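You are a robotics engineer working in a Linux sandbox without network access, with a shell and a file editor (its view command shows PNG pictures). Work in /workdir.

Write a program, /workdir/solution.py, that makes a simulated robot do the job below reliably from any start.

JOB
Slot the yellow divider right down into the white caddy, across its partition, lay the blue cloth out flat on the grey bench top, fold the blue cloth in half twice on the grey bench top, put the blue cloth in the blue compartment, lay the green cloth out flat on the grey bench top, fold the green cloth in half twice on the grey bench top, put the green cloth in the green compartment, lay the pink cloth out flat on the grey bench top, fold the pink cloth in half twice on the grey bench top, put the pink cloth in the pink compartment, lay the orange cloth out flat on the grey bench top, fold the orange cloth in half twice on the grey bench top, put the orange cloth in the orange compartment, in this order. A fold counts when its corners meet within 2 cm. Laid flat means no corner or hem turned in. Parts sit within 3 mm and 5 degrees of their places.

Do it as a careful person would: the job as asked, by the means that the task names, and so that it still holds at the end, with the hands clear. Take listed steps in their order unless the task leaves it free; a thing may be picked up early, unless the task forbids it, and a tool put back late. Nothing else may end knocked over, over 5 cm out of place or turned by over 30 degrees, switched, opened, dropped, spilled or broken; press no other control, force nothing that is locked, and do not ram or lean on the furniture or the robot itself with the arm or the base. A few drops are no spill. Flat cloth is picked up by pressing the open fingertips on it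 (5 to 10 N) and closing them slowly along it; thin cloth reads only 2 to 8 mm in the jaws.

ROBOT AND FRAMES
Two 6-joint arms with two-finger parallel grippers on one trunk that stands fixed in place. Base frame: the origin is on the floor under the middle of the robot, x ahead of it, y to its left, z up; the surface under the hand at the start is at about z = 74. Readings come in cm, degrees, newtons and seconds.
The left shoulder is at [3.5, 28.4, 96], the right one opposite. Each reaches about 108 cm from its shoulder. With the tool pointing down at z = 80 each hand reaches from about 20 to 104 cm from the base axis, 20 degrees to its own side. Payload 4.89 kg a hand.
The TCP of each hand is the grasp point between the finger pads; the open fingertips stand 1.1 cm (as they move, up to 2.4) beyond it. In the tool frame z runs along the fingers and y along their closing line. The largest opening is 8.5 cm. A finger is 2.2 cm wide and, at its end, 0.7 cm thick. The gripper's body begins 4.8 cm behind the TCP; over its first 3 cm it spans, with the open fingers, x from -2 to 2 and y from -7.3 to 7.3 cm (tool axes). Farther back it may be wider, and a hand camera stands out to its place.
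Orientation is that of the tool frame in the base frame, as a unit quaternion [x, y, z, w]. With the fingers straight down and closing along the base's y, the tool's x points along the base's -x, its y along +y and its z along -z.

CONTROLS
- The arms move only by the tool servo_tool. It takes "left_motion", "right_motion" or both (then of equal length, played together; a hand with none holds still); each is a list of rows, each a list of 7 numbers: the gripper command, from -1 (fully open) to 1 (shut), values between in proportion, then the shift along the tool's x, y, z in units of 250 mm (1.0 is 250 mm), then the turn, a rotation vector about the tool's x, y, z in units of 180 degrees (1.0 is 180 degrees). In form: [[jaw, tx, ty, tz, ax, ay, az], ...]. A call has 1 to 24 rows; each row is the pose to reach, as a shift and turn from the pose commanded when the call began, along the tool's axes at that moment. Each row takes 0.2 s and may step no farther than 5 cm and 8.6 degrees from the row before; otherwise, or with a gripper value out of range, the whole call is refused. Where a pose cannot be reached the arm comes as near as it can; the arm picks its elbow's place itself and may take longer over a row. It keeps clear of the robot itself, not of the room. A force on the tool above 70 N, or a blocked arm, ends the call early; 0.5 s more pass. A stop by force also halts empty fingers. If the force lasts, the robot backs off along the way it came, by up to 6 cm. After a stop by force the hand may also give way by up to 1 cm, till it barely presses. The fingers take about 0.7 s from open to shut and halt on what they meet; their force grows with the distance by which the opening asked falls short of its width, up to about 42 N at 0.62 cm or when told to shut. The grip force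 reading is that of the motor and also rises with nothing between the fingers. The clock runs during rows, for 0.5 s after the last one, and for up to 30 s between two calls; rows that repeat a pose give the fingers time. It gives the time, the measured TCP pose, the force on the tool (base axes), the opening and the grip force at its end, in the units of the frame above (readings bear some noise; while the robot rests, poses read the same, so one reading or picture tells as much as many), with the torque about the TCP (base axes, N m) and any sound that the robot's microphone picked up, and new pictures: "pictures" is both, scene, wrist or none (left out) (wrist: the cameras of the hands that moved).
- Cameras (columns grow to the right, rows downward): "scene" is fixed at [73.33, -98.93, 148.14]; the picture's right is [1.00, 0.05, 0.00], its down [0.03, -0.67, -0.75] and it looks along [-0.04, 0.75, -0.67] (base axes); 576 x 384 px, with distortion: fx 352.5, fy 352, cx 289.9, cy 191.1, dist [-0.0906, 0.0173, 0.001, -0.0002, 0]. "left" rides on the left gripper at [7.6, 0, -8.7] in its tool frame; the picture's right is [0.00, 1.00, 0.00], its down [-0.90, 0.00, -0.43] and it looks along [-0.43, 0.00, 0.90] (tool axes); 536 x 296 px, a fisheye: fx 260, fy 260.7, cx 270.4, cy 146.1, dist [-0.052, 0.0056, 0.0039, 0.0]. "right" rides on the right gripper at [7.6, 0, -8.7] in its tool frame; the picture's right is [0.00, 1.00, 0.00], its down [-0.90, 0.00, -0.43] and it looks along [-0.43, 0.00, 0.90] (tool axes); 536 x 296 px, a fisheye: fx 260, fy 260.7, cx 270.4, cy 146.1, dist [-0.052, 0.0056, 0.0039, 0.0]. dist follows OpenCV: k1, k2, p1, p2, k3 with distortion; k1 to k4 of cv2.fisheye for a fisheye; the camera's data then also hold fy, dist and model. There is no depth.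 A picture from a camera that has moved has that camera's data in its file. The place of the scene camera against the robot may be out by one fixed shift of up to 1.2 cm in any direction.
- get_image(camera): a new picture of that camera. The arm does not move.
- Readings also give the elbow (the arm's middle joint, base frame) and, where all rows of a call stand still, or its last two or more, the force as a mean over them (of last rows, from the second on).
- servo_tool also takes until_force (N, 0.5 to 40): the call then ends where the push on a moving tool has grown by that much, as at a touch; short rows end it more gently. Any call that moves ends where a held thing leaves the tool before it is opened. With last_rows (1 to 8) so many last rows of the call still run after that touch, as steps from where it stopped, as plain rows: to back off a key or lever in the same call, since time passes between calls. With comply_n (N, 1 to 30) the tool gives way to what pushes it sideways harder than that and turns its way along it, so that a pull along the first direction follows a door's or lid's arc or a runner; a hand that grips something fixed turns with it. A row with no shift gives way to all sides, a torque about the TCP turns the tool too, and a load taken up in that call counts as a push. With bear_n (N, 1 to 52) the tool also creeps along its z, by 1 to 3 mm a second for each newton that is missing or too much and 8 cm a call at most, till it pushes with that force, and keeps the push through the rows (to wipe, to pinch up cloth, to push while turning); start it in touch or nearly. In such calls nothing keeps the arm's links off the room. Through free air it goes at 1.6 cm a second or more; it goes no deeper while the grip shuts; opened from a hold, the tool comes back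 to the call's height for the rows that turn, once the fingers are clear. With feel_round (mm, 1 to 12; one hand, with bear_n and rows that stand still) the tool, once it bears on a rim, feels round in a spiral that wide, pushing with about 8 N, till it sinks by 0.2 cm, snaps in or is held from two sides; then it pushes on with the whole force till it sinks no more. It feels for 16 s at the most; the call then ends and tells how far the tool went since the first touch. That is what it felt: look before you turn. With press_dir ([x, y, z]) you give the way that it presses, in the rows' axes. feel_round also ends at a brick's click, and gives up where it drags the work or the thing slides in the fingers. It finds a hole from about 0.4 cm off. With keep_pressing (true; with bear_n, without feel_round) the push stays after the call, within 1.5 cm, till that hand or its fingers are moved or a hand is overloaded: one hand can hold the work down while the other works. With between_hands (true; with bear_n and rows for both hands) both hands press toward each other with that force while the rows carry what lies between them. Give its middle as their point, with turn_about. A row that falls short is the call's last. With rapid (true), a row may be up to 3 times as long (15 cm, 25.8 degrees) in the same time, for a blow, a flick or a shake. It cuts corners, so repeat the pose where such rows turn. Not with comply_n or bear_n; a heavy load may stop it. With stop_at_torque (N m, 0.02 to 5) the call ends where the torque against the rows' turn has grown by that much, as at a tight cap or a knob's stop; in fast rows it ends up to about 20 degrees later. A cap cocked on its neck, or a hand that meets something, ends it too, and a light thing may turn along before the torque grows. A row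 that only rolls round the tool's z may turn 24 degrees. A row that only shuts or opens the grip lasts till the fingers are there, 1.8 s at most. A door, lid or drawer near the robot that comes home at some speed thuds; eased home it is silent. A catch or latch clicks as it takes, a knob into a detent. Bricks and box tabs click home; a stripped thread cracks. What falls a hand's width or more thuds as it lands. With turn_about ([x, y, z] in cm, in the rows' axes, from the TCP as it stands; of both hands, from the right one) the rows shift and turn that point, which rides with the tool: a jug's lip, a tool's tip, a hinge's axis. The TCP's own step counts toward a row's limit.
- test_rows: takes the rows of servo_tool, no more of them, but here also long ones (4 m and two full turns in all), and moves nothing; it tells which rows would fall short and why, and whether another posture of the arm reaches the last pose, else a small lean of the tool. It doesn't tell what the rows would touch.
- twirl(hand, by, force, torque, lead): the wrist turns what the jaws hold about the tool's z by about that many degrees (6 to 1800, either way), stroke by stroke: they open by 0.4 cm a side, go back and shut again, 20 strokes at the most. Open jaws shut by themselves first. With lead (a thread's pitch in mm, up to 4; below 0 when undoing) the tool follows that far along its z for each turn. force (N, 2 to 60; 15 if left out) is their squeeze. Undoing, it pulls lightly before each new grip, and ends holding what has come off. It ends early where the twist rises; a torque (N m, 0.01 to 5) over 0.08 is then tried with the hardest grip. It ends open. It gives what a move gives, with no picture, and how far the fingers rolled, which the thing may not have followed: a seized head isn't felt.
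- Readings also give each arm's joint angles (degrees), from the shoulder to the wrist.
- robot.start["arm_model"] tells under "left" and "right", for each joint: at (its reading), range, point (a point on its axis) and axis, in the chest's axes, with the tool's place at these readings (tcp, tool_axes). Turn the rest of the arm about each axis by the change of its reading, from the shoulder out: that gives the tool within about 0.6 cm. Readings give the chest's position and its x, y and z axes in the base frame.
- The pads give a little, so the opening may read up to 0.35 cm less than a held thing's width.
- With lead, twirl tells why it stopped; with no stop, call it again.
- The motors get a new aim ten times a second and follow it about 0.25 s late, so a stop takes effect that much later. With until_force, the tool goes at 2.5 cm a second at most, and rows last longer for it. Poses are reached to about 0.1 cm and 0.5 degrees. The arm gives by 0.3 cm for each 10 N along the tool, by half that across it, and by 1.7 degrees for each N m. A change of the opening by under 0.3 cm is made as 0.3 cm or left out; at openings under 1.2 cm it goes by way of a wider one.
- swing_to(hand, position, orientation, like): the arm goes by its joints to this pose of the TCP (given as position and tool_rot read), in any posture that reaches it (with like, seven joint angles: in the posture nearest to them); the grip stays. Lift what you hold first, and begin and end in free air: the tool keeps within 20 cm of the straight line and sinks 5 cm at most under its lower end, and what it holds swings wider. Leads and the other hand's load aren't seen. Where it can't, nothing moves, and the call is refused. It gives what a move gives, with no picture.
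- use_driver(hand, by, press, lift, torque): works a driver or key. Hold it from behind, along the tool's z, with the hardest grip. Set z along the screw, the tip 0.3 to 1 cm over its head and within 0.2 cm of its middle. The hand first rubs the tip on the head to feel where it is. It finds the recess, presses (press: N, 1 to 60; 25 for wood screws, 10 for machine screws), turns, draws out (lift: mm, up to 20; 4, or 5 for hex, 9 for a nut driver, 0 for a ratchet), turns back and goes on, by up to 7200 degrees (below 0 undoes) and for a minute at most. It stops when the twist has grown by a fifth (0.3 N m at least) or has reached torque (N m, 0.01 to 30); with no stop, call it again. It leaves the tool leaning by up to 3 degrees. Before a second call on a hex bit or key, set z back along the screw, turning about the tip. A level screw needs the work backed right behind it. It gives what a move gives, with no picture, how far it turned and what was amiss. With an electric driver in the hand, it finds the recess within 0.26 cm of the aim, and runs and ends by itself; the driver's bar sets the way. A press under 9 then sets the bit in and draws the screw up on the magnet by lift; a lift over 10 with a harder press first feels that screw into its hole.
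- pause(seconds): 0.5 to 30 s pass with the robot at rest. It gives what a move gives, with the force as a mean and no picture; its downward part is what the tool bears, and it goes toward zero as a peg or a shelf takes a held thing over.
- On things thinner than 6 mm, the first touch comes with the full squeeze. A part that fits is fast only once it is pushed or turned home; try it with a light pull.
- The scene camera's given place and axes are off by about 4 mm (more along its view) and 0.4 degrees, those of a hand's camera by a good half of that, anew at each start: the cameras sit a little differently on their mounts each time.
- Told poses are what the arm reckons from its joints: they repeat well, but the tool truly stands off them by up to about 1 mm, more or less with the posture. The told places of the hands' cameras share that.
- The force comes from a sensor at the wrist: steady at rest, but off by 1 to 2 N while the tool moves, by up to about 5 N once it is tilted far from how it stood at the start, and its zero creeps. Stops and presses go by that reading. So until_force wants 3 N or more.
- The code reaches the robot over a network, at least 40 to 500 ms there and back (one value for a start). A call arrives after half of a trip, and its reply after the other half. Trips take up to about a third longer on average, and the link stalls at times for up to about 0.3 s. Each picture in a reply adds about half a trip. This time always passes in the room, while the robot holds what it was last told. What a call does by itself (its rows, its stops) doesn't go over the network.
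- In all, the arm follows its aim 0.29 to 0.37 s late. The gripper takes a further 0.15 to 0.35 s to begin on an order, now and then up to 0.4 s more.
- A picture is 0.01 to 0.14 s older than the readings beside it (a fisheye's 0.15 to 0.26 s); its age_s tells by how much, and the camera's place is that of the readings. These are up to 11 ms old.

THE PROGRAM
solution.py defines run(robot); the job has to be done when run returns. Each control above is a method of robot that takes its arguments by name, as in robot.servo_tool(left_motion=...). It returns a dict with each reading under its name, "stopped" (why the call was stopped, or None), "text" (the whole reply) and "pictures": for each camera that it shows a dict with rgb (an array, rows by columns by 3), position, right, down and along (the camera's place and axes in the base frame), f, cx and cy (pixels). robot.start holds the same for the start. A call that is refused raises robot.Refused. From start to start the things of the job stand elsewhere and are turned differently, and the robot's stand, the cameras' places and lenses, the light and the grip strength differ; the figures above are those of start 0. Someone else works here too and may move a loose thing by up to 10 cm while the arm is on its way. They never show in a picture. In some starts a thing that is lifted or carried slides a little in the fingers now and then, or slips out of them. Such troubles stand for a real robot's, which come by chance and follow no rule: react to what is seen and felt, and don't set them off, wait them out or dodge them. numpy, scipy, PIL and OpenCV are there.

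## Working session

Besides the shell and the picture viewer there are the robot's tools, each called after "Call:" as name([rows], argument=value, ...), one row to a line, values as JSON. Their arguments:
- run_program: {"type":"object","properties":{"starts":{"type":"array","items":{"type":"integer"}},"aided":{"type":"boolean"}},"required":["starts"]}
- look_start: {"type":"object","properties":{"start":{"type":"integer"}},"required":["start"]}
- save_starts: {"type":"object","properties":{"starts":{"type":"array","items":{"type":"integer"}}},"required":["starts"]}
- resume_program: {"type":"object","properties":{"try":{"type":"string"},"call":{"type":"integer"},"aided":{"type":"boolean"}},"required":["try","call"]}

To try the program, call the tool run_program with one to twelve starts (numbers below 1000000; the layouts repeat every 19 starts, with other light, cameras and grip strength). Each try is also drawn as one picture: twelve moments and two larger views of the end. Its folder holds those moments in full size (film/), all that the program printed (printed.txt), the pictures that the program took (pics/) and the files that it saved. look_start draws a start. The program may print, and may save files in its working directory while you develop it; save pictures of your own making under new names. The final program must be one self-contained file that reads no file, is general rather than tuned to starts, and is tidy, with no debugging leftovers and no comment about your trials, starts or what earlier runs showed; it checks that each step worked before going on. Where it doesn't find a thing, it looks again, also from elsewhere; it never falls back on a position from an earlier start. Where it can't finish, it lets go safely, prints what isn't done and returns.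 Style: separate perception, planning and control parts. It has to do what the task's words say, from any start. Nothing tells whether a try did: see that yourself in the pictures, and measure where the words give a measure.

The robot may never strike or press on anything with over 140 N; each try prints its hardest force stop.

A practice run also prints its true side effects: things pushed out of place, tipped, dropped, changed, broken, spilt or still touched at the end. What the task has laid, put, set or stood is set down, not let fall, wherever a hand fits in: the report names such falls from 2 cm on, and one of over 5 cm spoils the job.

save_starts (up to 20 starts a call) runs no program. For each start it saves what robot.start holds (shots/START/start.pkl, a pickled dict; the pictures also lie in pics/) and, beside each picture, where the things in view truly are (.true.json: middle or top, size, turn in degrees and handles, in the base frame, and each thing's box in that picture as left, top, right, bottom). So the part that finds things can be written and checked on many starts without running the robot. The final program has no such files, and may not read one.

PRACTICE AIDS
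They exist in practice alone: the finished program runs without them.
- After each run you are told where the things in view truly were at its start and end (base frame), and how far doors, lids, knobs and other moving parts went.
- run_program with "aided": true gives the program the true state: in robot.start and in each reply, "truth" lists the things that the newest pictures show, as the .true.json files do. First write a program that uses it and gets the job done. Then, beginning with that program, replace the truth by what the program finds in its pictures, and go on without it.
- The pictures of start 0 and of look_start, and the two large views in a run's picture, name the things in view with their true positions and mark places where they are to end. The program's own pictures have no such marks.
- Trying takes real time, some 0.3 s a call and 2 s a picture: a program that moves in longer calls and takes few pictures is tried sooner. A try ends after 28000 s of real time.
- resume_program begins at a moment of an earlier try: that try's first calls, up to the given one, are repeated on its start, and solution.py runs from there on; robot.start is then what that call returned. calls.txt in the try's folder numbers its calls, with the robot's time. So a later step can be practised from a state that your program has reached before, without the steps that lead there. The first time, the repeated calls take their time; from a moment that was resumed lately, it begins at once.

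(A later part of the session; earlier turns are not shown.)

```bash
cd /workdir && cat src/p5_control.py src/p6_hands.py
```

```text
# ======================================================================================
# Control
# ======================================================================================

class Arms:
    """Moves the hands through poses of the base frame, and takes pictures."""

    MOST_ROWS = 24

    def __init__(self, robot):
        self.robot = robot
        self.reply = robot.start
        self.opening = {hand: self.width(hand) if self.width(hand) > 1.0 else 0.0 for hand in HANDS}
        self.tint = {}
        self.mount_error = {}

    def width(self, hand):
        return min(self.reply[f"{hand}_gripper_width"], FULL_OPENING)

    def pose(self, hand):
        axes = Rotation.from_quat(self.reply[f"{hand}_tool_rot"]).as_matrix()
        joints = self.reply[f"{hand}_joint angles"]
        return Pose.of(self.reply[f"{hand}_position"], axes, SIDE[hand] * (joints[-1] - joints[0]), self.opening[hand])

    def poses(self, hands=HANDS):
        return {hand: self.pose(hand) for hand in hands}

    def view_of(self, camera, picture):
        if camera not in self.tint:
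            self.tint[camera] = View.tint_of(picture)
        return View(picture, self.tint[camera], self.mount_error.get(camera))

    def look(self, camera):
        return self.view_of(camera, self.robot.get_image(camera=camera)["pictures"][camera])

    def jaw_command(self, opening):
        return 1 - 2 * np.clip(opening, LEAST_OPENING, FULL_OPENING) / FULL_OPENING if opening > 0.01 else 1.0

    def rows(self, paths):
        """The controls' arguments for equally long lists of poses, one row for each."""
        motions = {}
        for hand, now in self.poses(paths).items():
            rows, turned = motions.setdefault(f"{hand}_motion", []), np.zeros(3)
            for pose in paths[hand]:
                short = Rotation.from_matrix(now.axes.T @ pose.axes).as_rotvec() / np.pi
                long = short - 2 * unit(short)
                turned = short if norm(short - turned) <= norm(long - turned) else long
                shift = now.axes.T @ (pose.position - now.position) / 25.0
                rows.append(np.r_[self.jaw_command(pose.opening), shift, turned].tolist())
        return motions

    def paths(self, stages, step, step_turn=8.0):
        """Divides the straight ways between stages into rows. Each stage gives poses for the same hands."""
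        paths = {hand: [pose] for hand, pose in self.poses(stages[0]).items()}
        for stage in stages:
            legs = {hand: (paths[hand][-1], stage[hand]) for hand in paths}
            count = int(np.ceil(max(max(norm(b.position - a.position) / step, 1,
                                        np.hypot(abs(b.yaw - a.yaw) + abs(b.roll - a.roll), b.lean - a.lean) / step_turn)
                                    for a, b in legs.values())))
            for hand, (a, b) in legs.items():
                paths[hand] += [a.toward(b, (row + 1) / count) for row in range(count)]
        return {hand: path[1:] for hand, path in paths.items()}

    def can_follow(self, stages):
        """Asks the robot whether the arms would get through the stages."""
        paths = {hand: path[:self.MOST_ROWS] for hand, path in self.paths(stages, 100, 120).items()}
        try:
            reply = self.robot.test_rows(**self.rows(paths))
        except self.robot.Refused:
            return True
        return not any(f"{hand} hand would fall short" in reply for hand in HANDS)

    def play(self, paths, **options):
        """Plays equally long lists of poses. Gives why it stopped, or None."""
        try:
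            self.reply = self.robot.servo_tool(**self.rows(paths), **options)
        except self.robot.Refused as refusal:
            raise Trouble(f"a move was refused ({refusal})") from refusal
        for hand, path in paths.items():
            self.opening[hand] = path[-1].opening
        return self.reply["stopped"]

    def move(self, stages, step=4.5, **options):
        """Moves hands together along straight lines through stages. Gives why it stopped, or None."""
        paths = self.paths(stages, step)
        while any(paths.values()):
            part = {hand: path[:self.MOST_ROWS] for hand, path in paths.items()}
            stopped, done = self.play(part, **options), self.MOST_ROWS
            if stopped and "left the tool" in stopped and any(self.opening[hand] > 0 for hand in part):
                done = int(np.argmin(sum(norm([pose.position for pose in path] - self.pose(hand).position)
                                         for hand, path in part.items())))
            elif stopped:
                return stopped
            elif "bear_n" not in options and not self.arrive({hand: path[-1] for hand, path in part.items()}, step):
                return "a hand fell short of its goal"
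            paths = {hand: path[done:] for hand, path in paths.items()}
        return None

    def is_at(self, hand, goal):
        now = self.pose(hand)
        return norm(now.position - goal.position) < 1.0 and abs(now.yaw - goal.yaw) + abs(now.lean - goal.lean) < 5

    def arrive(self, goals, step):
        """Whether the hands are at their goals, or get there at a second go."""
        if not all(self.is_at(*item) for item in goals.items()):
            self.play({hand: path[:self.MOST_ROWS] for hand, path in self.paths([goals] * 2, step).items()})
        return all(self.is_at(*item) for item in goals.items())

    def follow(self, stages, **options):
        """A move that has to reach its end."""
        stopped = self.move(stages, **options)
        if stopped:
            raise Trouble(stopped)

    def shut(self, hands, rows=3, **options):
        """Shuts the fingers in even steps, with the hands at rest."""
        return self.play({hand: [now.but(opening=width) for width in
                                 (*np.linspace(now.opening, LEAST_OPENING, rows), 0.0, 0.0)]
                          for hand, now in self.poses(hands).items()}, **options)

    def open(self, hands, opening):
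        self.play({hand: [now.but(opening=opening)] * 2 for hand, now in self.poses(hands).items()})


class Hands:
    """What the hands do over the bench."""

    def __init__(self, arms, reach):
        self.arms, self.reach = arms, reach

    def route(self, *stages):
        """The way to the first of some stages and on through the others; a hand that has no part in them rests."""
        now = self.arms.poses()
        route = self.reach.route(now, stages[0]) + [self.reach.with_rests(stage, now) for stage in stages[1:]]
        moving = [hand for hand in HANDS
                  if hand in stages[0] or not all(self.arms.is_at(hand, stage[hand]) for stage in route)]
        return [{hand: stage[hand] for hand in moving} for stage in route]

    def travel(self, *stages):
        self.arms.follow(self.route(*stages))

    def find(self, plans):
        """The first of some plans that the arms can carry out, or None."""
        likely = itertools.islice((plan for plan in plans if plan.suits(self.reach)), 40)
        return next((plan for plan in likely if self.arms.can_follow(self.route(*plan.landmarks(self.reach)))), None)

    def choose(self, plans):
        plan = self.find(plans)
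        if plan is None:
            raise Trouble("the arms cannot get at it")
        return plan

    def lifts(self, hands, *heights):
        return [raised(self.arms.poses(hands), height) for height in heights]

    def holding(self, least=0.02):
        return [hand for hand in HANDS if self.arms.opening[hand] == 0 and self.arms.width(hand) > least]

    def check_hold(self, hands, least=0.02):
        if len(self.holding(least)) < len(hands):
            raise Trouble("the fingers hold nothing")

    def feel(self, hand, point, yaw, above=1.2, press=4):
        """Presses the shut fingertips on a surface at about a point. Gives the surface's height."""
        pose = touching(point, point[2], yaw)
        self.travel({hand: pose.raised(above)})
        self.arms.move([{hand: pose.raised(-1.0)}], step=0.25, until_force=press)
        self.arms.move(self.lifts([hand], 0, 0, 0), bear_n=press)
        return self.arms.pose(hand).tips[2]

    # ---- the divider ----

    def take(self, hand, grip):
        self.arms.follow([{hand: grip}], step=0.5, until_force=8)
        self.arms.shut([hand])
        self.check_hold([hand])

    def carry(self, hand, goal):
        """Lifts what a hand holds straight up to a goal's height, and takes it there."""
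        self.arms.follow([{hand: self.arms.pose(hand).at(z=goal.position[2])}, {hand: goal}, {hand: goal}], step=2)
        self.check_hold([hand])

    def slot(self, hand, seat):
        """Works the held divider down toward its seat. Gives how far above it the divider has stopped."""
        self.arms.move([{hand: pose} for pose in slotting(seat)], step=0.3, until_force=18)
        self.check_hold([hand])
        return self.arms.pose(hand).position[2] - divider_grip(seat).position[2]

    def put_back(self, hand, grip):
        self.carry(hand, grip.raised(7))
        self.arms.move([{hand: grip}], step=0.4, until_force=8)

    # ---- cloth ----

    def pinch(self, poses):
        """Presses the open fingertips on cloth, shuts them along it and lifts a little."""
        self.travel(*(raised(poses, height) for height in (0.9, 0.4, 0.18)))
        self.arms.shut(poses, rows=int(1.4 * max(pose.opening for pose in poses.values()) + 0.6), bear_n=7)
        self.arms.move(self.lifts(poses, 0.25, 0.3, 0.35, 0.5, 3))
        self.check_hold(poses, 0.04)

    def lay(self, plan, opening=RELEASE):
        """Lays the hanging cloth down and lets go of it."""
        self.check_hold(plan.grips)
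        self.arms.follow(plan.descent(), step=2.7)
        self.arms.open(plan.grips, opening)
        self.arms.move([plan.retreat(opening)], step=2)

    def spread(self, plan):
        """Lifts a cloth till it hangs free, and lays it down along the plan's track."""
        self.pinch(plan.grips)
        self.arms.follow(plan.ascent(self.reach), step=4)
        self.lay(self.stretch(plan) if len(plan.grips) == 2 else plan, 1.5)

    def stretch(self, plan):
        """Draws the hands apart till the cloth between them is just taut. Gives the plan for that span."""
        widest = replace(plan, track=plan.track.spanning(1.3 * CLOTH_SIDE))
        self.arms.move([widest.hanging()], step=0.2, until_force=3)
        left, right = self.arms.poses().values()
        return replace(plan, track=plan.track.spanning(norm(left.tips - right.tips) - 0.4))

    def slide(self, plan):
        self.travel(*plan.approach())
        self.arms.follow(plan.push(), bear_n=5)

    def fold(self, plan):
        self.pinch(plan.grips)
        self.arms.follow(plan.ascent(self.reach), step=2.7)
        self.lay(plan)

    def clamp(self, plan):
        """Clamps the overhanging corners and lifts them."""
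        self.travel(plan.approach())
        self.arms.move([plan.entry()], step=0.5, until_force=8)
        if not all(self.arms.is_at(*item) for item in plan.entry().items()):
            raise Trouble("the fingers did not get under it")
        self.arms.follow(plan.closing())
        self.check_hold(plan.approach(), 0.12)
        self.arms.follow(plan.ascent(), step=2.7)

    def put_down(self, plan):
        """Lays the clamped cloth down and draws the fingers out."""
        self.check_hold(plan.retreat())
        self.arms.follow(plan.descent(), step=2)
        self.arms.open(plan.retreat(), RELEASE)
        self.arms.move([plan.retreat()], step=1)

    def let_go(self, spot):
        """Opens and clears the hands. A cloth that hangs from them is first laid down about a spot."""
        held = self.arms.poses(self.holding())
        if any(pose.tips[2] > spot[2] + 5 for pose in held.values()):
            shift = spot - np.mean([pose.tips for pose in held.values()], 0)
            stages = [{hand: self.reach.drawn_in(hand, pose.but(position=pose.position + by)) for hand, pose in held.items()}
                      for by in (at_height(shift, 0) - [7, 0, 0], shift + [7, 0, 2])]
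            self.arms.move(self.route(*stages), step=2.7)
        self.arms.open(HANDS, 3.0)
        self.arms.move([{hand: self.reach.drawn_in(hand, now.raised(8)) for hand, now in self.arms.poses().items()}])


class Lookout:
    """Takes the hands' cameras to where they are needed, and keeps what they have shown."""

    def __init__(self, hands):
        self.hands, self.arms, self.reach = hands, hands.arms, hands.reach
        self.bench = BenchMap()
        self.caddy = None
        self.bare_labels = set(CLOTHS)
        self.hand = "right"  # the leading hand, which is the one on the caddy's side

    @property
    def z(self):
        return self.reach.bench_z

    def look_from(self, hand, pose):
        pose = self.reach.drawn_in(hand, pose)
        self.arms.move(self.hands.route({hand: pose}, {hand: pose}))
        return self.arms.look(hand)

    def look_down(self, xy, height):
        """Takes a picture from over a place, with the leading hand where it can get there."""
        options = {hand: self.reach.lookout(hand, xy, self.z + height, self.arms.pose(hand).yaw) for hand in HANDS}
        hand = min(HANDS, key=lambda hand: options[hand][0] + 5 * (hand != self.hand))
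        view = self.look_from(hand, options[hand][1] or self.reach.rest(hand))
        if self.caddy:
            self.bench.update(view, self.z)
        return view

    def search(self, name, spot, first_views):
        """Gives what 'spot' finds in the first picture that shows it, looking over the whole bench if need be."""
        further = (self.look_down(xy, 50) for xy in ((60, -40), (75, -15), (45, -15), (45, 25), (75, 25)))
        for view in itertools.chain(first_views, further):
            found = spot(view)
            if found:
                return found, view
        raise Trouble(f"the {name} is nowhere to be seen")

    def note_caddy(self, caddy):
        self.caddy = caddy
        self.bench.solids["caddy"] = rectangle(caddy.position, caddy.yaw, CADDY_SIDE + 2, CADDY_SIDE + 2)

    def see_caddy(self):
        caddy, view = self.search("caddy", lambda view: spot_caddy(view, self.z),
                                  [self.look_down(self.caddy.position[:2], 42)])
        if self.bare_labels:
            self.note_caddy(measure_caddy([view], caddy, self.bare_labels)[0])
        elif norm(caddy.position - self.caddy.position) > 1.5:
            self.note_caddy(caddy)
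        return view

    def survey(self):
        """Finds the caddy, and from it the bench's height and the true place of the leading hand's camera."""
        self.note_caddy(self.search("caddy", lambda view: spot_caddy(view, self.z), [self.arms.look("scene")])[0])
        self.hand = min(HANDS, key=lambda hand: norm(self.caddy.position - self.reach.base[hand]))
        views, side = [self.see_caddy()], SIDE[self.hand]
        for inward, height, yaw, lean in ((8, 32, 90, -22), (0, 20, 0, -18), (-4, 30, -90, -22), (34, 30, -90, 8)):
            place = self.caddy.position[:2] - [0, side * inward]
            views.append(self.look_from(self.hand, viewpoint(place, self.z + height, -side * yaw, lean)))
        caddy, _ = measure_caddy(views, self.caddy, calibrate=True, height_leeway=5)
        floor = self.hands.feel(self.hand, caddy.to_base([*LABELS["blue"], 0]), 0.0)
        caddy, self.arms.mount_error[self.hand] = measure_caddy(
            views, Placed(at_height(caddy.position, floor), caddy.yaw), calibrate=True)
        self.note_caddy(caddy)
        self.reach.bench_z = floor - CADDY_FLOOR
        return views

    def see_divider(self):
        """Measures the caddy, and the divider in its stand."""
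        views = self.survey()
        divider, _ = self.search("upright divider", lambda view: spot_divider(view, self.z + 5.8), views)
        divider = measure_divider(views, replace(divider, yaw=wrap(divider.yaw, 180)))
        self.bench.solids["stand"] = rectangle(divider.position, divider.yaw, *STAND_SIZE)
        return divider

    @cached_property
    def edge(self):
        """The bench's near edge."""
        views = (self.look_down(np.array([self.bench.solids["caddy"][:, 0].min() - nearer, y]), 32)
                 for nearer, y in ((0, 0), (0, 15), (10, 0)))
        edge, _ = self.search("bench's edge", lambda view: measure_edge(view, self.bench.near_edge(), self.z), views)
        self.reach.bench_x = edge.position[0]
        return edge

    def see_cloth(self, colour, height, thickness, near=None):
        """Looks at a cloth, from elsewhere if need be, till its whole outline shows. None if it isn't on the bench."""
        elsewhere = [(55, 0), (75, 25), (75, -25), (50, 35)]
        cloth = None
        for _ in range(7):
            near = self.bench.place_of(colour) if near is None else near
            if near is None and not elsewhere:
                break
            near = elsewhere.pop(0) if near is None else near
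            cloth = find_cloth(self.look_down(near, height), colour, self.z + thickness, near, self.bench.solids["caddy"])
            if cloth and cloth.whole:
                break
            near, height = cloth and cloth.middle, min(height + 5, 55)
        return cloth
```

```bash
cd /workdir && cat src/p2_cloth.py; cat src/dev.py src/dev3.py ed.py fs.py
```

```text
# ---- the cloths and the room on the bench ----------------------------------------------

@dataclass
class Corner:
    """A corner of a cloth's outline."""
    tip: np.ndarray
    ahead: np.ndarray  # the way its side runs, anticlockwise round the cloth
    behind: np.ndarray  # the way its other side runs
    straight: tuple  # how far each of these two sides runs straight
    place: float  # how far along the outline it lies
    promise: float  # how much it looks like one of the cloth's own four corners, lying flat
    pointed: float  # 1 for a right or sharp angle, less for a blunt one


class Cloth:
    """A cloth's outline as seen from above."""

    STEP = 0.2

    def __init__(self, outline, top):
        self.top = top
        outline = ndimage.gaussian_filter1d(outline, 1.5, axis=0, mode="wrap")
        run = np.r_[0, np.cumsum(norm(np.roll(outline, -1, 0) - outline))]
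        self.perimeter = run[-1]
        places = np.arange(0, self.perimeter, self.STEP)
        self.outline = np.stack([np.interp(places, run[:-1], c, period=self.perimeter) for c in outline.T], -1)
        self.area = area(self.outline)
        self.opened = self.area / CLOTH_SIDE ** 2
        self.middle = centroid(self.outline)
        outward = -leftward(unit(np.roll(self.outline, -2, 0) - np.roll(self.outline, 2, 0)))
        self.whole = bool(top.read(top.seen, self.outline + 0.5 * outward).min() > 0.5)
        beside, beyond = (top.read(top.hsv[..., 2], self.outline + gap * outward) for gap in (0.7, 2.0))
        self.shadow = np.clip(1 - beside / (beyond + 1e-6), 0, 0.3)

    def stretch_of(self, index, start, end):
        """The indices of the outline between two distances from one of its points."""
        return (index + np.round(np.linspace(start, end, int(abs(end - start) / self.STEP) + 1) / self.STEP)
                ).astype(int) % len(self.outline)

    def corners(self):
        reach = int(1.6 / self.STEP)
        ahead = np.roll(self.outline, -reach, 0) - self.outline
        before = self.outline - np.roll(self.outline, reach, 0)
        bend = np.degrees(np.arctan2(cross(before, ahead), (before * ahead).sum(1)))
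        peaks = (bend > 30) & (bend == ndimage.maximum_filter1d(bend, 2 * reach + 1, mode="wrap"))
        return [self.corner_at(index) for index in np.flatnonzero(peaks)]

    def corner_at(self, index):
        lines, straight, roughness = [], [], 0.0
        for sense in (1, -1):
            near = self.outline[self.stretch_of(index, 0.8 * sense, 3.8 * sense)]
            point, way = fit_line(near)
            lines.append((point, way))
            roughness = max(roughness, cross(way, near - point).std())
            far = self.outline[self.stretch_of(index, 0.8 * sense, CLOTH_SIDE * sense)] - point
            astray = abs(cross(way, far)) > 0.25 + 0.08 * (far @ way)
            straight.append(0.8 + self.STEP * np.argmax(np.r_[astray, True]))
        (_, ahead), (_, behind) = lines
        angle = np.degrees(np.arctan2(cross(ahead, behind), ahead @ behind)) % 360
        tip = crossing(*lines) if 60 < angle < 135 else self.outline[index]
        blunt = norm(tip - self.outline[index])
        shadow = self.shadow[self.stretch_of(index, -4, 4)].mean()
        doubt = (((angle - 90) / 14) ** 2 + (roughness / 0.11) ** 2 + (max(blunt - 0.4, 0) / 0.7) ** 2
                 + (max(shadow - 0.01, 0) / 0.04) ** 2 + (3 / min(straight)) ** 2)
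        return Corner(tip if blunt < 1.2 else self.outline[index], ahead, behind, tuple(straight),
                      index * self.STEP, float(1 / (1 + doubt / 3) ** 2), float(np.clip((145 - angle) / 45, 0, 1)))

    @cached_property
    def frame(self):
        """The corners of the four straight sides that fit the outline best, anticlockwise from the robot's side on."""
        box = rectangle(*bounding_box(self.outline))
        sides = []
        for a, b in zip(box, np.roll(box, -1, 0)):
            point, way = a, unit(b - a)
            share = (self.outline - a) @ way / norm(b - a)
            for tolerance in (1.2, 0.5, 0.3):
                near = (abs(cross(way, self.outline - point)) < tolerance) & (abs(share - 0.5) < 0.4)
                if near.sum() * self.STEP > 0.3 * norm(b - a):
                    point, way = fit_line(self.outline[near][np.argsort(share[near])])
            sides.append((point, way))
        corners = np.array([crossing(sides[k - 1], sides[k]) for k in range(4)])
        return np.roll(corners, -np.argmin([way[1] for _, way in sides]), 0)

    @property
    def sides(self):
        return norm(np.roll(self.frame, -1, 0) - self.frame)

    def dent(self):
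        """How far the outline strays from its frame."""
        return max(abs(depth_inside(self.outline, point)) for point in along_sides(self.frame, 12))

    def bluntness(self):
        """How wide the outline's tip is at each corner of the frame. From about 2 on, that corner is turned in."""
        widths = []
        for outward in unit(self.frame - np.roll(self.frame, 2, 0)):
            depth = self.outline @ outward
            widths.append(np.ptp(self.outline[depth > depth.max() - 0.5] @ leftward(outward)))
        return np.array(widths)

    def unevenness(self):
        """By how much the outline falls short of that of a flat cloth; zero or less if nothing is turned in."""
        return max(CLOTH_SIDE - 1.0 - self.sides.min(), self.dent() - 1.0, self.bluntness().max() - 2.05)

    def is_nearly_flat(self):
        return self.opened > 0.76 or self.opened > 0.66 and self.dent() < 3

    def near_hem_is_open(self):
        return self.sides[0] > CLOTH_SIDE - 1.5 and self.bluntness()[:2].max() < 2.8

    def stagger(self, toward):
        """How far apart the layers of a folded cloth end at the corner that lies toward a direction."""
        before, corner, after = np.roll(self.frame, 1 - np.argmax(self.frame @ toward), 0)[:3]
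        near = self.outline[norm(self.outline - corner) < 9]
        ways = unit(corner - before), unit(corner - after)
        tips = [near[np.argmax(near @ (outward + 0.25 * along))] for outward, along in (ways, ways[::-1])]
        return float(norm(tips[0] - tips[1]))

    def first_fold_error(self, crease):
        """By how much the outline falls short of that of a well doubled cloth; zero or less if the corners meet."""
        stagger = max(self.stagger(sense * leftward(crease) - crease) for sense in (1, -1))
        widths, lengths = np.sort(self.sides).reshape(2, 2)
        return max(lengths[1] - CLOTH_SIDE - 0.65, CLOTH_SIDE - 1.5 - lengths[0], widths[1] - CLOTH_SIDE / 2 - 0.75,
                   stagger - 1.4, self.dent() - 1.3)

    def rumple(self):
        """How sharply the shade changes well inside the outline, as it does round a flap that lies on top."""
        slope = ndimage.gaussian_gradient_magnitude(np.log(self.top.rgb.sum(-1) + 1e-3), 1.5) / self.top.cell
        inner = ndimage.binary_erosion(self.top.filled(self.outline), iterations=round(3.1 / self.top.cell))
        return float(np.percentile(slope[inner], 97)) if inner.any() else np.inf

    def second_fold_error(self, open_corner):
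        """The same for a cloth that is folded twice."""
        return max(self.sides.max() - CLOTH_SIDE / 2 - 0.42, self.stagger(open_corner) - 1.5, self.dent() - 1.2,
                   5 * (self.rumple() - 0.2))


def fit_line(points):
    """A point on the line through the points, and the way that they run along it."""
    middle = points.mean(0)
    way = np.linalg.svd(points - middle, full_matrices=False)[2][0]
    return middle, way if way @ (points[-1] - points[0]) >= 0 else -way


def crossing(first, second):
    (p, u), (q, v) = first, second
    return p + u * cross(q - p, v) / cross(u, v)


def find_cloth(view, colour, z, near, ignore=None):
    """The cloth of a colour near a place, or None. What lies in the polygon 'ignore' is left out."""
    top = TopView(view, z, near, 30, 0.12)
    wanted = ~top.filled(ignore) if ignore is not None else True
    core = top.mask(colour) & wanted
    rough = top.outlines(core, 45)
    if not rough:
        return None
    patch = top.filled(rough[0])
    hue, saturation = COLOURS[colour][0], np.median(top.hsv[..., 1][patch & core])
    mask = (abs(wrap(top.hsv[..., 0] - hue)) < COLOURS[colour][1] + 4) & (top.hsv[..., 1] > 0.5 * saturation)
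    mask &= ndimage.binary_dilation(patch, iterations=12) & wanted
    return Cloth(top.outlines(ndimage.binary_closing(mask | patch & ndimage.binary_erosion(patch, iterations=4),
                                                     iterations=2), 0)[0], top)


def stowing_error(view, caddy, colour):
    """By how much a cloth falls short of lying folded within its compartment. Its outline takes in its label."""
    middle = caddy.to_base([*LABELS[colour], 0.3])
    cloth = find_cloth(view, colour, middle[2], middle)
    if cloth is None or not label_covered(view, caddy, colour):
        return np.inf
    farthest = abs(caddy.to_own(at_height(cloth.outline, middle[2]))[:, :2] - LABELS[colour]).max()
    return max(farthest - 9.5, cloth.sides.max() - 15.6, 5 * (cloth.rumple() - 0.28))


def places_in_caddy(view, caddy, colour):
    """The places, clear of the caddy's walls, that show a cloth's colour; those off its own label first."""
    places = [place for label in sorted(LABELS, key=lambda label: label == colour) for place in on_label(label, 5)]
    return [caddy.to_base(place) for place in places
            if view.share_of(colour, caddy.to_base(at_height(along_sides(rectangle(place, 0, 3, 3), 3), 0.5))) > 0.8]


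def measure_edge(view, rough_x, z):
    """The bench's edge, from the steepest fall in brightness about a rough guess, or None. Its x axis points inward."""
    if rough_x <= 0:
        return None
    rough = Placed(np.array([rough_x, 0.0, z]), 0.0)
    grid = np.stack(np.meshgrid(np.arange(-4, 4.01, 0.1), np.arange(-25, 25.01, 0.5), indexing="ij"), -1)
    points = rough.to_base(at_height(grid, 0))
    pixels = view.project(points)
    hsv = cv2.cvtColor(view.sample(pixels), cv2.COLOR_RGB2HSV)
    rise = ndimage.gaussian_filter(hsv[..., 2] * (1 - hsv[..., 1]), (1.5, 1), order=(1, 0))
    bare = (view.sees(pixels) & ~view.behind_fingers(pixels)).all(0) & (hsv[-25:, :, 1].mean(0) < 0.12)
    found = points[rise.argmax(0), np.arange(len(bare)), :2][bare]
    point, way = np.median(found, 0) if len(found) else 0, direction(rough.yaw + 90)
    for tolerance in (1.0, 0.4, 0.2):
        near = abs(cross(way, found - point)) < tolerance
        if near.sum() < 25:
            return None
        point, way = fit_line(found[near])
    return Placed(at_height(crossing((point, way), (np.zeros(2), direction(0))), rough.position[2]), heading(way) - 90)


class BenchMap:
    """What covers the bench, kept up to date from the pictures."""

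    CENTRE, HALF, CELL = (65.0, 0.0), 70, 0.5

    def __init__(self):
        steps = np.arange(int(2 * self.HALF / self.CELL) + 1) * self.CELL - self.HALF
        self.xy = self.CENTRE + np.stack(np.meshgrid(steps, steps, indexing="ij"), -1)
        self.known, self.blocked = np.zeros((2, len(steps), len(steps)), bool)
        self.cloths = {colour: self.known.copy() for colour in CLOTHS}
        self.solids = {}  # the outlines of the caddy and of the divider's stand

    def cells(self, polygon):
        points = np.round((polygon - self.xy[0, 0]) / self.CELL).astype(np.int32)[:, ::-1]
        return cv2.fillPoly(np.zeros(self.known.shape, np.uint8), [points.copy()], 1) > 0

    def update(self, view, bench_z):
        top = TopView(view, bench_z, self.CENTRE, self.HALF, self.CELL)
        seen = top.seen & (norm(self.xy - view.position[:2]) < view.position[2] - bench_z)
        self.known |= seen
        bare, outside = seen.copy(), ~self.cells(self.solids["caddy"])
        for colour, layer in self.cloths.items():
            cloth = ndimage.binary_opening(top.mask(colour) & outside, iterations=2)
            layer[seen] = ndimage.binary_fill_holes(ndimage.binary_dilation(cloth, iterations=2))[seen]
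            bare &= ~layer
        self.blocked[bare] = ((top.hsv[..., 1] > 0.14) | (top.hsv[..., 2] < 0.64))[bare]

    def near_edge(self):
        """Where, seen from the caddy toward the robot, the bench ends."""
        x, y = np.moveaxis(self.xy, -1, 0)
        counted = self.known & (abs(y) < 25) & (x < self.solids["caddy"][:, 0].min() + 3)
        mostly_floor = (self.blocked & counted).sum(1) > np.maximum(0.7 * counted.sum(1), 20 / self.CELL)
        return x[mostly_floor].max(initial=0)

    def place_of(self, colour):
        patches, count = ndimage.label(self.cloths[colour])
        sizes = np.bincount(patches.ravel())[1:] * self.CELL ** 2
        return self.xy[patches == 1 + np.argmax(sizes)].mean(0) if count and sizes.max() > 60 else None

    def forget(self, colour):
        self.cloths[colour][:] = False

    def cloths_in(self, polygon):
        inside = self.cells(polygon)
        return [colour for colour, layer in self.cloths.items() if layer[inside].sum() * self.CELL ** 2 > 25]


class Room:
    """What is in one cloth's way on the bench: other cloths less so than hard things and the bench's end."""

    def __init__(self, bench, colour):
        self.bench = bench
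        hard = [ndimage.binary_opening(bench.blocked | ~bench.known, iterations=2), bench.xy[..., 0] <= bench.near_edge(),
                *map(bench.cells, bench.solids.values())]
        soft = [layer for other, layer in bench.cloths.items() if other != colour]
        self.hindrance = np.float32(np.any(soft, 0) + 2.0 * np.any(hard, 0))

    def crowding(self, polygon):
        return self.hindrance[self.bench.cells(polygon)].sum() * self.bench.CELL ** 2

    def fingers_fit(self, place):
        return (self.crowding(rectangle(place, 0, 8, 8)) < 110 and place[0] > self.bench.near_edge() + 3
                and all(depth_inside(outline, place) < -3.2 for outline in self.bench.solids.values()))



# ---- dev only
import time as _time, pickle as _pickle, traceback as _tb
_LOG = open("log.txt", "w"); _T0 = _time.time(); TRUTH = {}; _N = [0]
def print(*x):
    _LOG.write(" ".join(map(str, x)) + "\n"); _LOG.flush()
np.set_printoptions(precision=2, suppress=True, linewidth=200)
def which(robot):
    t = robot.start["truth"]; t = t.get("things") if isinstance(t, dict) else t
    x, y, _ = next(q for q in t if q["name"] == "white cloth caddy")["centre"]; return round(x - 64), round(y + 42)
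def _note(r):
    t = r.get("truth")
    if t:
        for x in (t.get("things") if isinstance(t, dict) else t): TRUTH[x["name"]] = x
class Stop(BaseException): pass
CAP = [1800]
class Spy:
    def __init__(s, robot):
        s._r = robot; s.start = robot.start; s.Refused = robot.Refused; _note(robot.start); s.last = robot.start
    def __getattr__(s, name):
        def call(**kw):
            if _time.time() - _T0 > CAP[0] and name == "test_rows": raise Stop
            _N[0] += 1
            r = getattr(s._r, name)(**kw); _note(r)
            who = ">".join(f.name for f in _tb.extract_stack()[-7:-1] if f.name not in ("play", "move", "go", "<module>", "_run_code", "_run_module_as_main", "run", "wrapped"))
            if name == "get_image":
                p = r["pictures"][kw["camera"]]
                _pickle.dump(dict(pic=p, cam=kw["camera"], truth=dict(TRUTH), who=who), open(f"v{_N[0]:04d}.pkl", "wb"))
                print(f"  #{_N[0]} {who} {kw['camera']}")
            elif name == "test_rows": print(f"  #{_N[0]} test", max(map(len, kw.values())), r["text"][:300].replace("\n", " | "))
            elif "clock" in r:
                hs = [h for h in HANDS if h + "_motion" in kw]
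                extra = [e for e in r["text"].split("chest axes")[-1].split("\n")[1:] if not e.startswith("truth")]
                print(f"  #{_N[0]} {_time.time()-_T0:.0f}s t={r['clock']} {who}", *[f"| {h[0]} {r[h+'_position']} F{r.get(h+'_mean force', r[h+'_contact_force'])} w{r[h+'_gripper_width']} g{r[h+'_grip_force']}" for h in hs], *([">>", extra] if extra else []))
            return r
        return call
def show(name):
    t = TRUTH.get(name)
    if t: print("TRUE", name, *([t["own_corners"], t["lies_open"], t["top_z"]] if "own_corners" in t else [t["centre"], t["yaw"], t.get("tilt")]))
_AM = {'left': {'at': [10.23, 14.58, 0.0, 92.03, 106.61, 90.01, 10.23], 'range': [[-170.0, 170.0], [-95.0, 112.0], [0.0, 0.0], [2.0, 164.0], [-66.0, 273.0], [-170.0, 170.0], [-175.0, 175.0]], 'point': [[6.0, 42.0, 0.0], [3.55, 28.42, 0.0], [3.55, 28.42, 0.0], [16.41, 39.41, 41.13], [53.37, 32.74, 29.92], [51.12, 20.24, 29.92], [60.96, 18.47, 19.92]], 'axis': [[0.0, 0.0, -1.0], [0.1776, 0.9841, 0.0], [0.0, 0.0, 0.0], [0.1776, 0.9841, 0.0], [-0.1776, -0.9841, 0.0], [0.9841, -0.1776, -0.0001], [0.0001, -0.0003, 1.0]], 'slides': [False, False, False, False, False, False, False], 'tcp': [60.96, 18.47, 5.72], 'tool_axes': [[-1.0, 0.0, 0.0001], [0.0, 1.0, 0.0003], [-0.0001, 0.0003, -1.0]]}, 'right': {'at': [-4.86, -7.1, 0.0, 104.7, 97.55, 89.95, -4.87], 'range': [[-170.0, 170.0], [-95.0, 112.0], [0.0, 0.0], [2.0, 164.0], [-66.0, 273.0], [-170.0, 170.0], [-175.0, 175.0]], 'point': [[6.0, -42.0, 0.0], [7.17, -28.25, 0.0], [7.17, -28.25, 0.0], [0.83, -40.86, 42.17], [39.54, -44.15, 36.98], [40.62, -31.49, 36.98], [50.57, -32.33, 26.98]], 'axis': [[0.0, 0.0, 1.0], [0.0846, 0.9964, 0.0], [0.0, 0.0, 0.0], [0.0846, 0.9964, 0.0], [-0.0846, -0.9964, 0.0], [-0.9964, 0.0846, 0.0009], [-0.0009, 0.0009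, -1.0]], 'slides': [False, False, False, False, False, False, False], 'tcp': [50.56, -32.32, 12.77], 'tool_axes': [[-1.0, -0.0003, 0.0009], [-0.0003, 1.0, 0.0009], [-0.0009, 0.0009, -1.0]]}}
def resumed(robot):
    robot = Spy(robot); robot.start = dict(robot.start)
    robot.start.setdefault("arm_model", _AM)
    lo = Lookout(Hands(Arms(robot), Reach(robot.start))); lo.arms.look("scene")
    lo.note_caddy(Placed(at_height(np.array(TRUTH["grey bench top"]["top"]) - [6, 29.3, 0], 74.37), 0.0)); lo.reach.bench_z = 73.92
    lo.bench.solids["stand"] = rectangle(lo.caddy.position + [0, 21, 0], 0, *STAND_SIZE)
    return lo
def sub(f,*pairs):
    s=open(f).read()
    for a,b in pairs:
        assert a in s,(f,a); s=s.replace(a,b)
    open(f,'w').write(s)
def between(f,a,b,new):
    s=open(f).read(); i=s.index(a); j=s.index(b,i) if b else len(s); open(f,'w').write(s[:i]+new+s[j:])
"""one line per cloth for full runs"""
import sys,glob,re
for f in sorted(glob.glob(f"runs/{sys.argv[1]}*/log.txt")):
    out=[f.split("/")[1][9:]]; col=None; t=""
    for l in open(f):
        l=l.rstrip(); p=l.split()
        if l.startswith("  #"):
            m=re.search(r" t=([\d.]+)",l); t=m.group(1) if m else t
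        if l.startswith("SEE"):
            if p[2]!=col: col=p[2]; out.append(f"\n  {col[0].upper()}@{float(t):.0f}")
            m=re.search(r"T \[(.*?)\] \[(.*?)\]",l); d=sorted(map(float,m.group(1).split())) if m else None; th=float(p[3])
            if th<0.3: out.append(p[6].lstrip("0") if "T" not in p else f"{p[6]}"+(f"({d[0]},{d[4]})" if d and float(p[6][1:])<0.45 else ""))
            elif th<0.5: last=f"#{p[1]}"+(f"={d[1]}" if d else "")
            elif th<0.8: last=f"#{p[1]}"+(f"={d[-1]}" if d else "")
            else: out.append(f"STOW#{p[1]}"+(f"={d[-1]} {p[-1]}" if d else "")+" "+p[5])
        elif l.startswith("PLAN"):
            q=l.split("| ")[1].split()[0]; out.append({"st":"s","sl":">","da":"d","cl":q[5:]}.get(q[:2],f"[{q}]"))
        elif l.startswith("E"): out.append(("F1" if len(p)==1 else "F2")+last+" "+p[0])
        elif l.startswith("VAR"): out.append(l[4:])
        elif l.startswith(("The ","Giving","Not done")): out.append("!"+l.split("go: ")[-1].split("; the comm")[0].replace("the corners of the ","")[:90])
    print(*out,"t",t)
```

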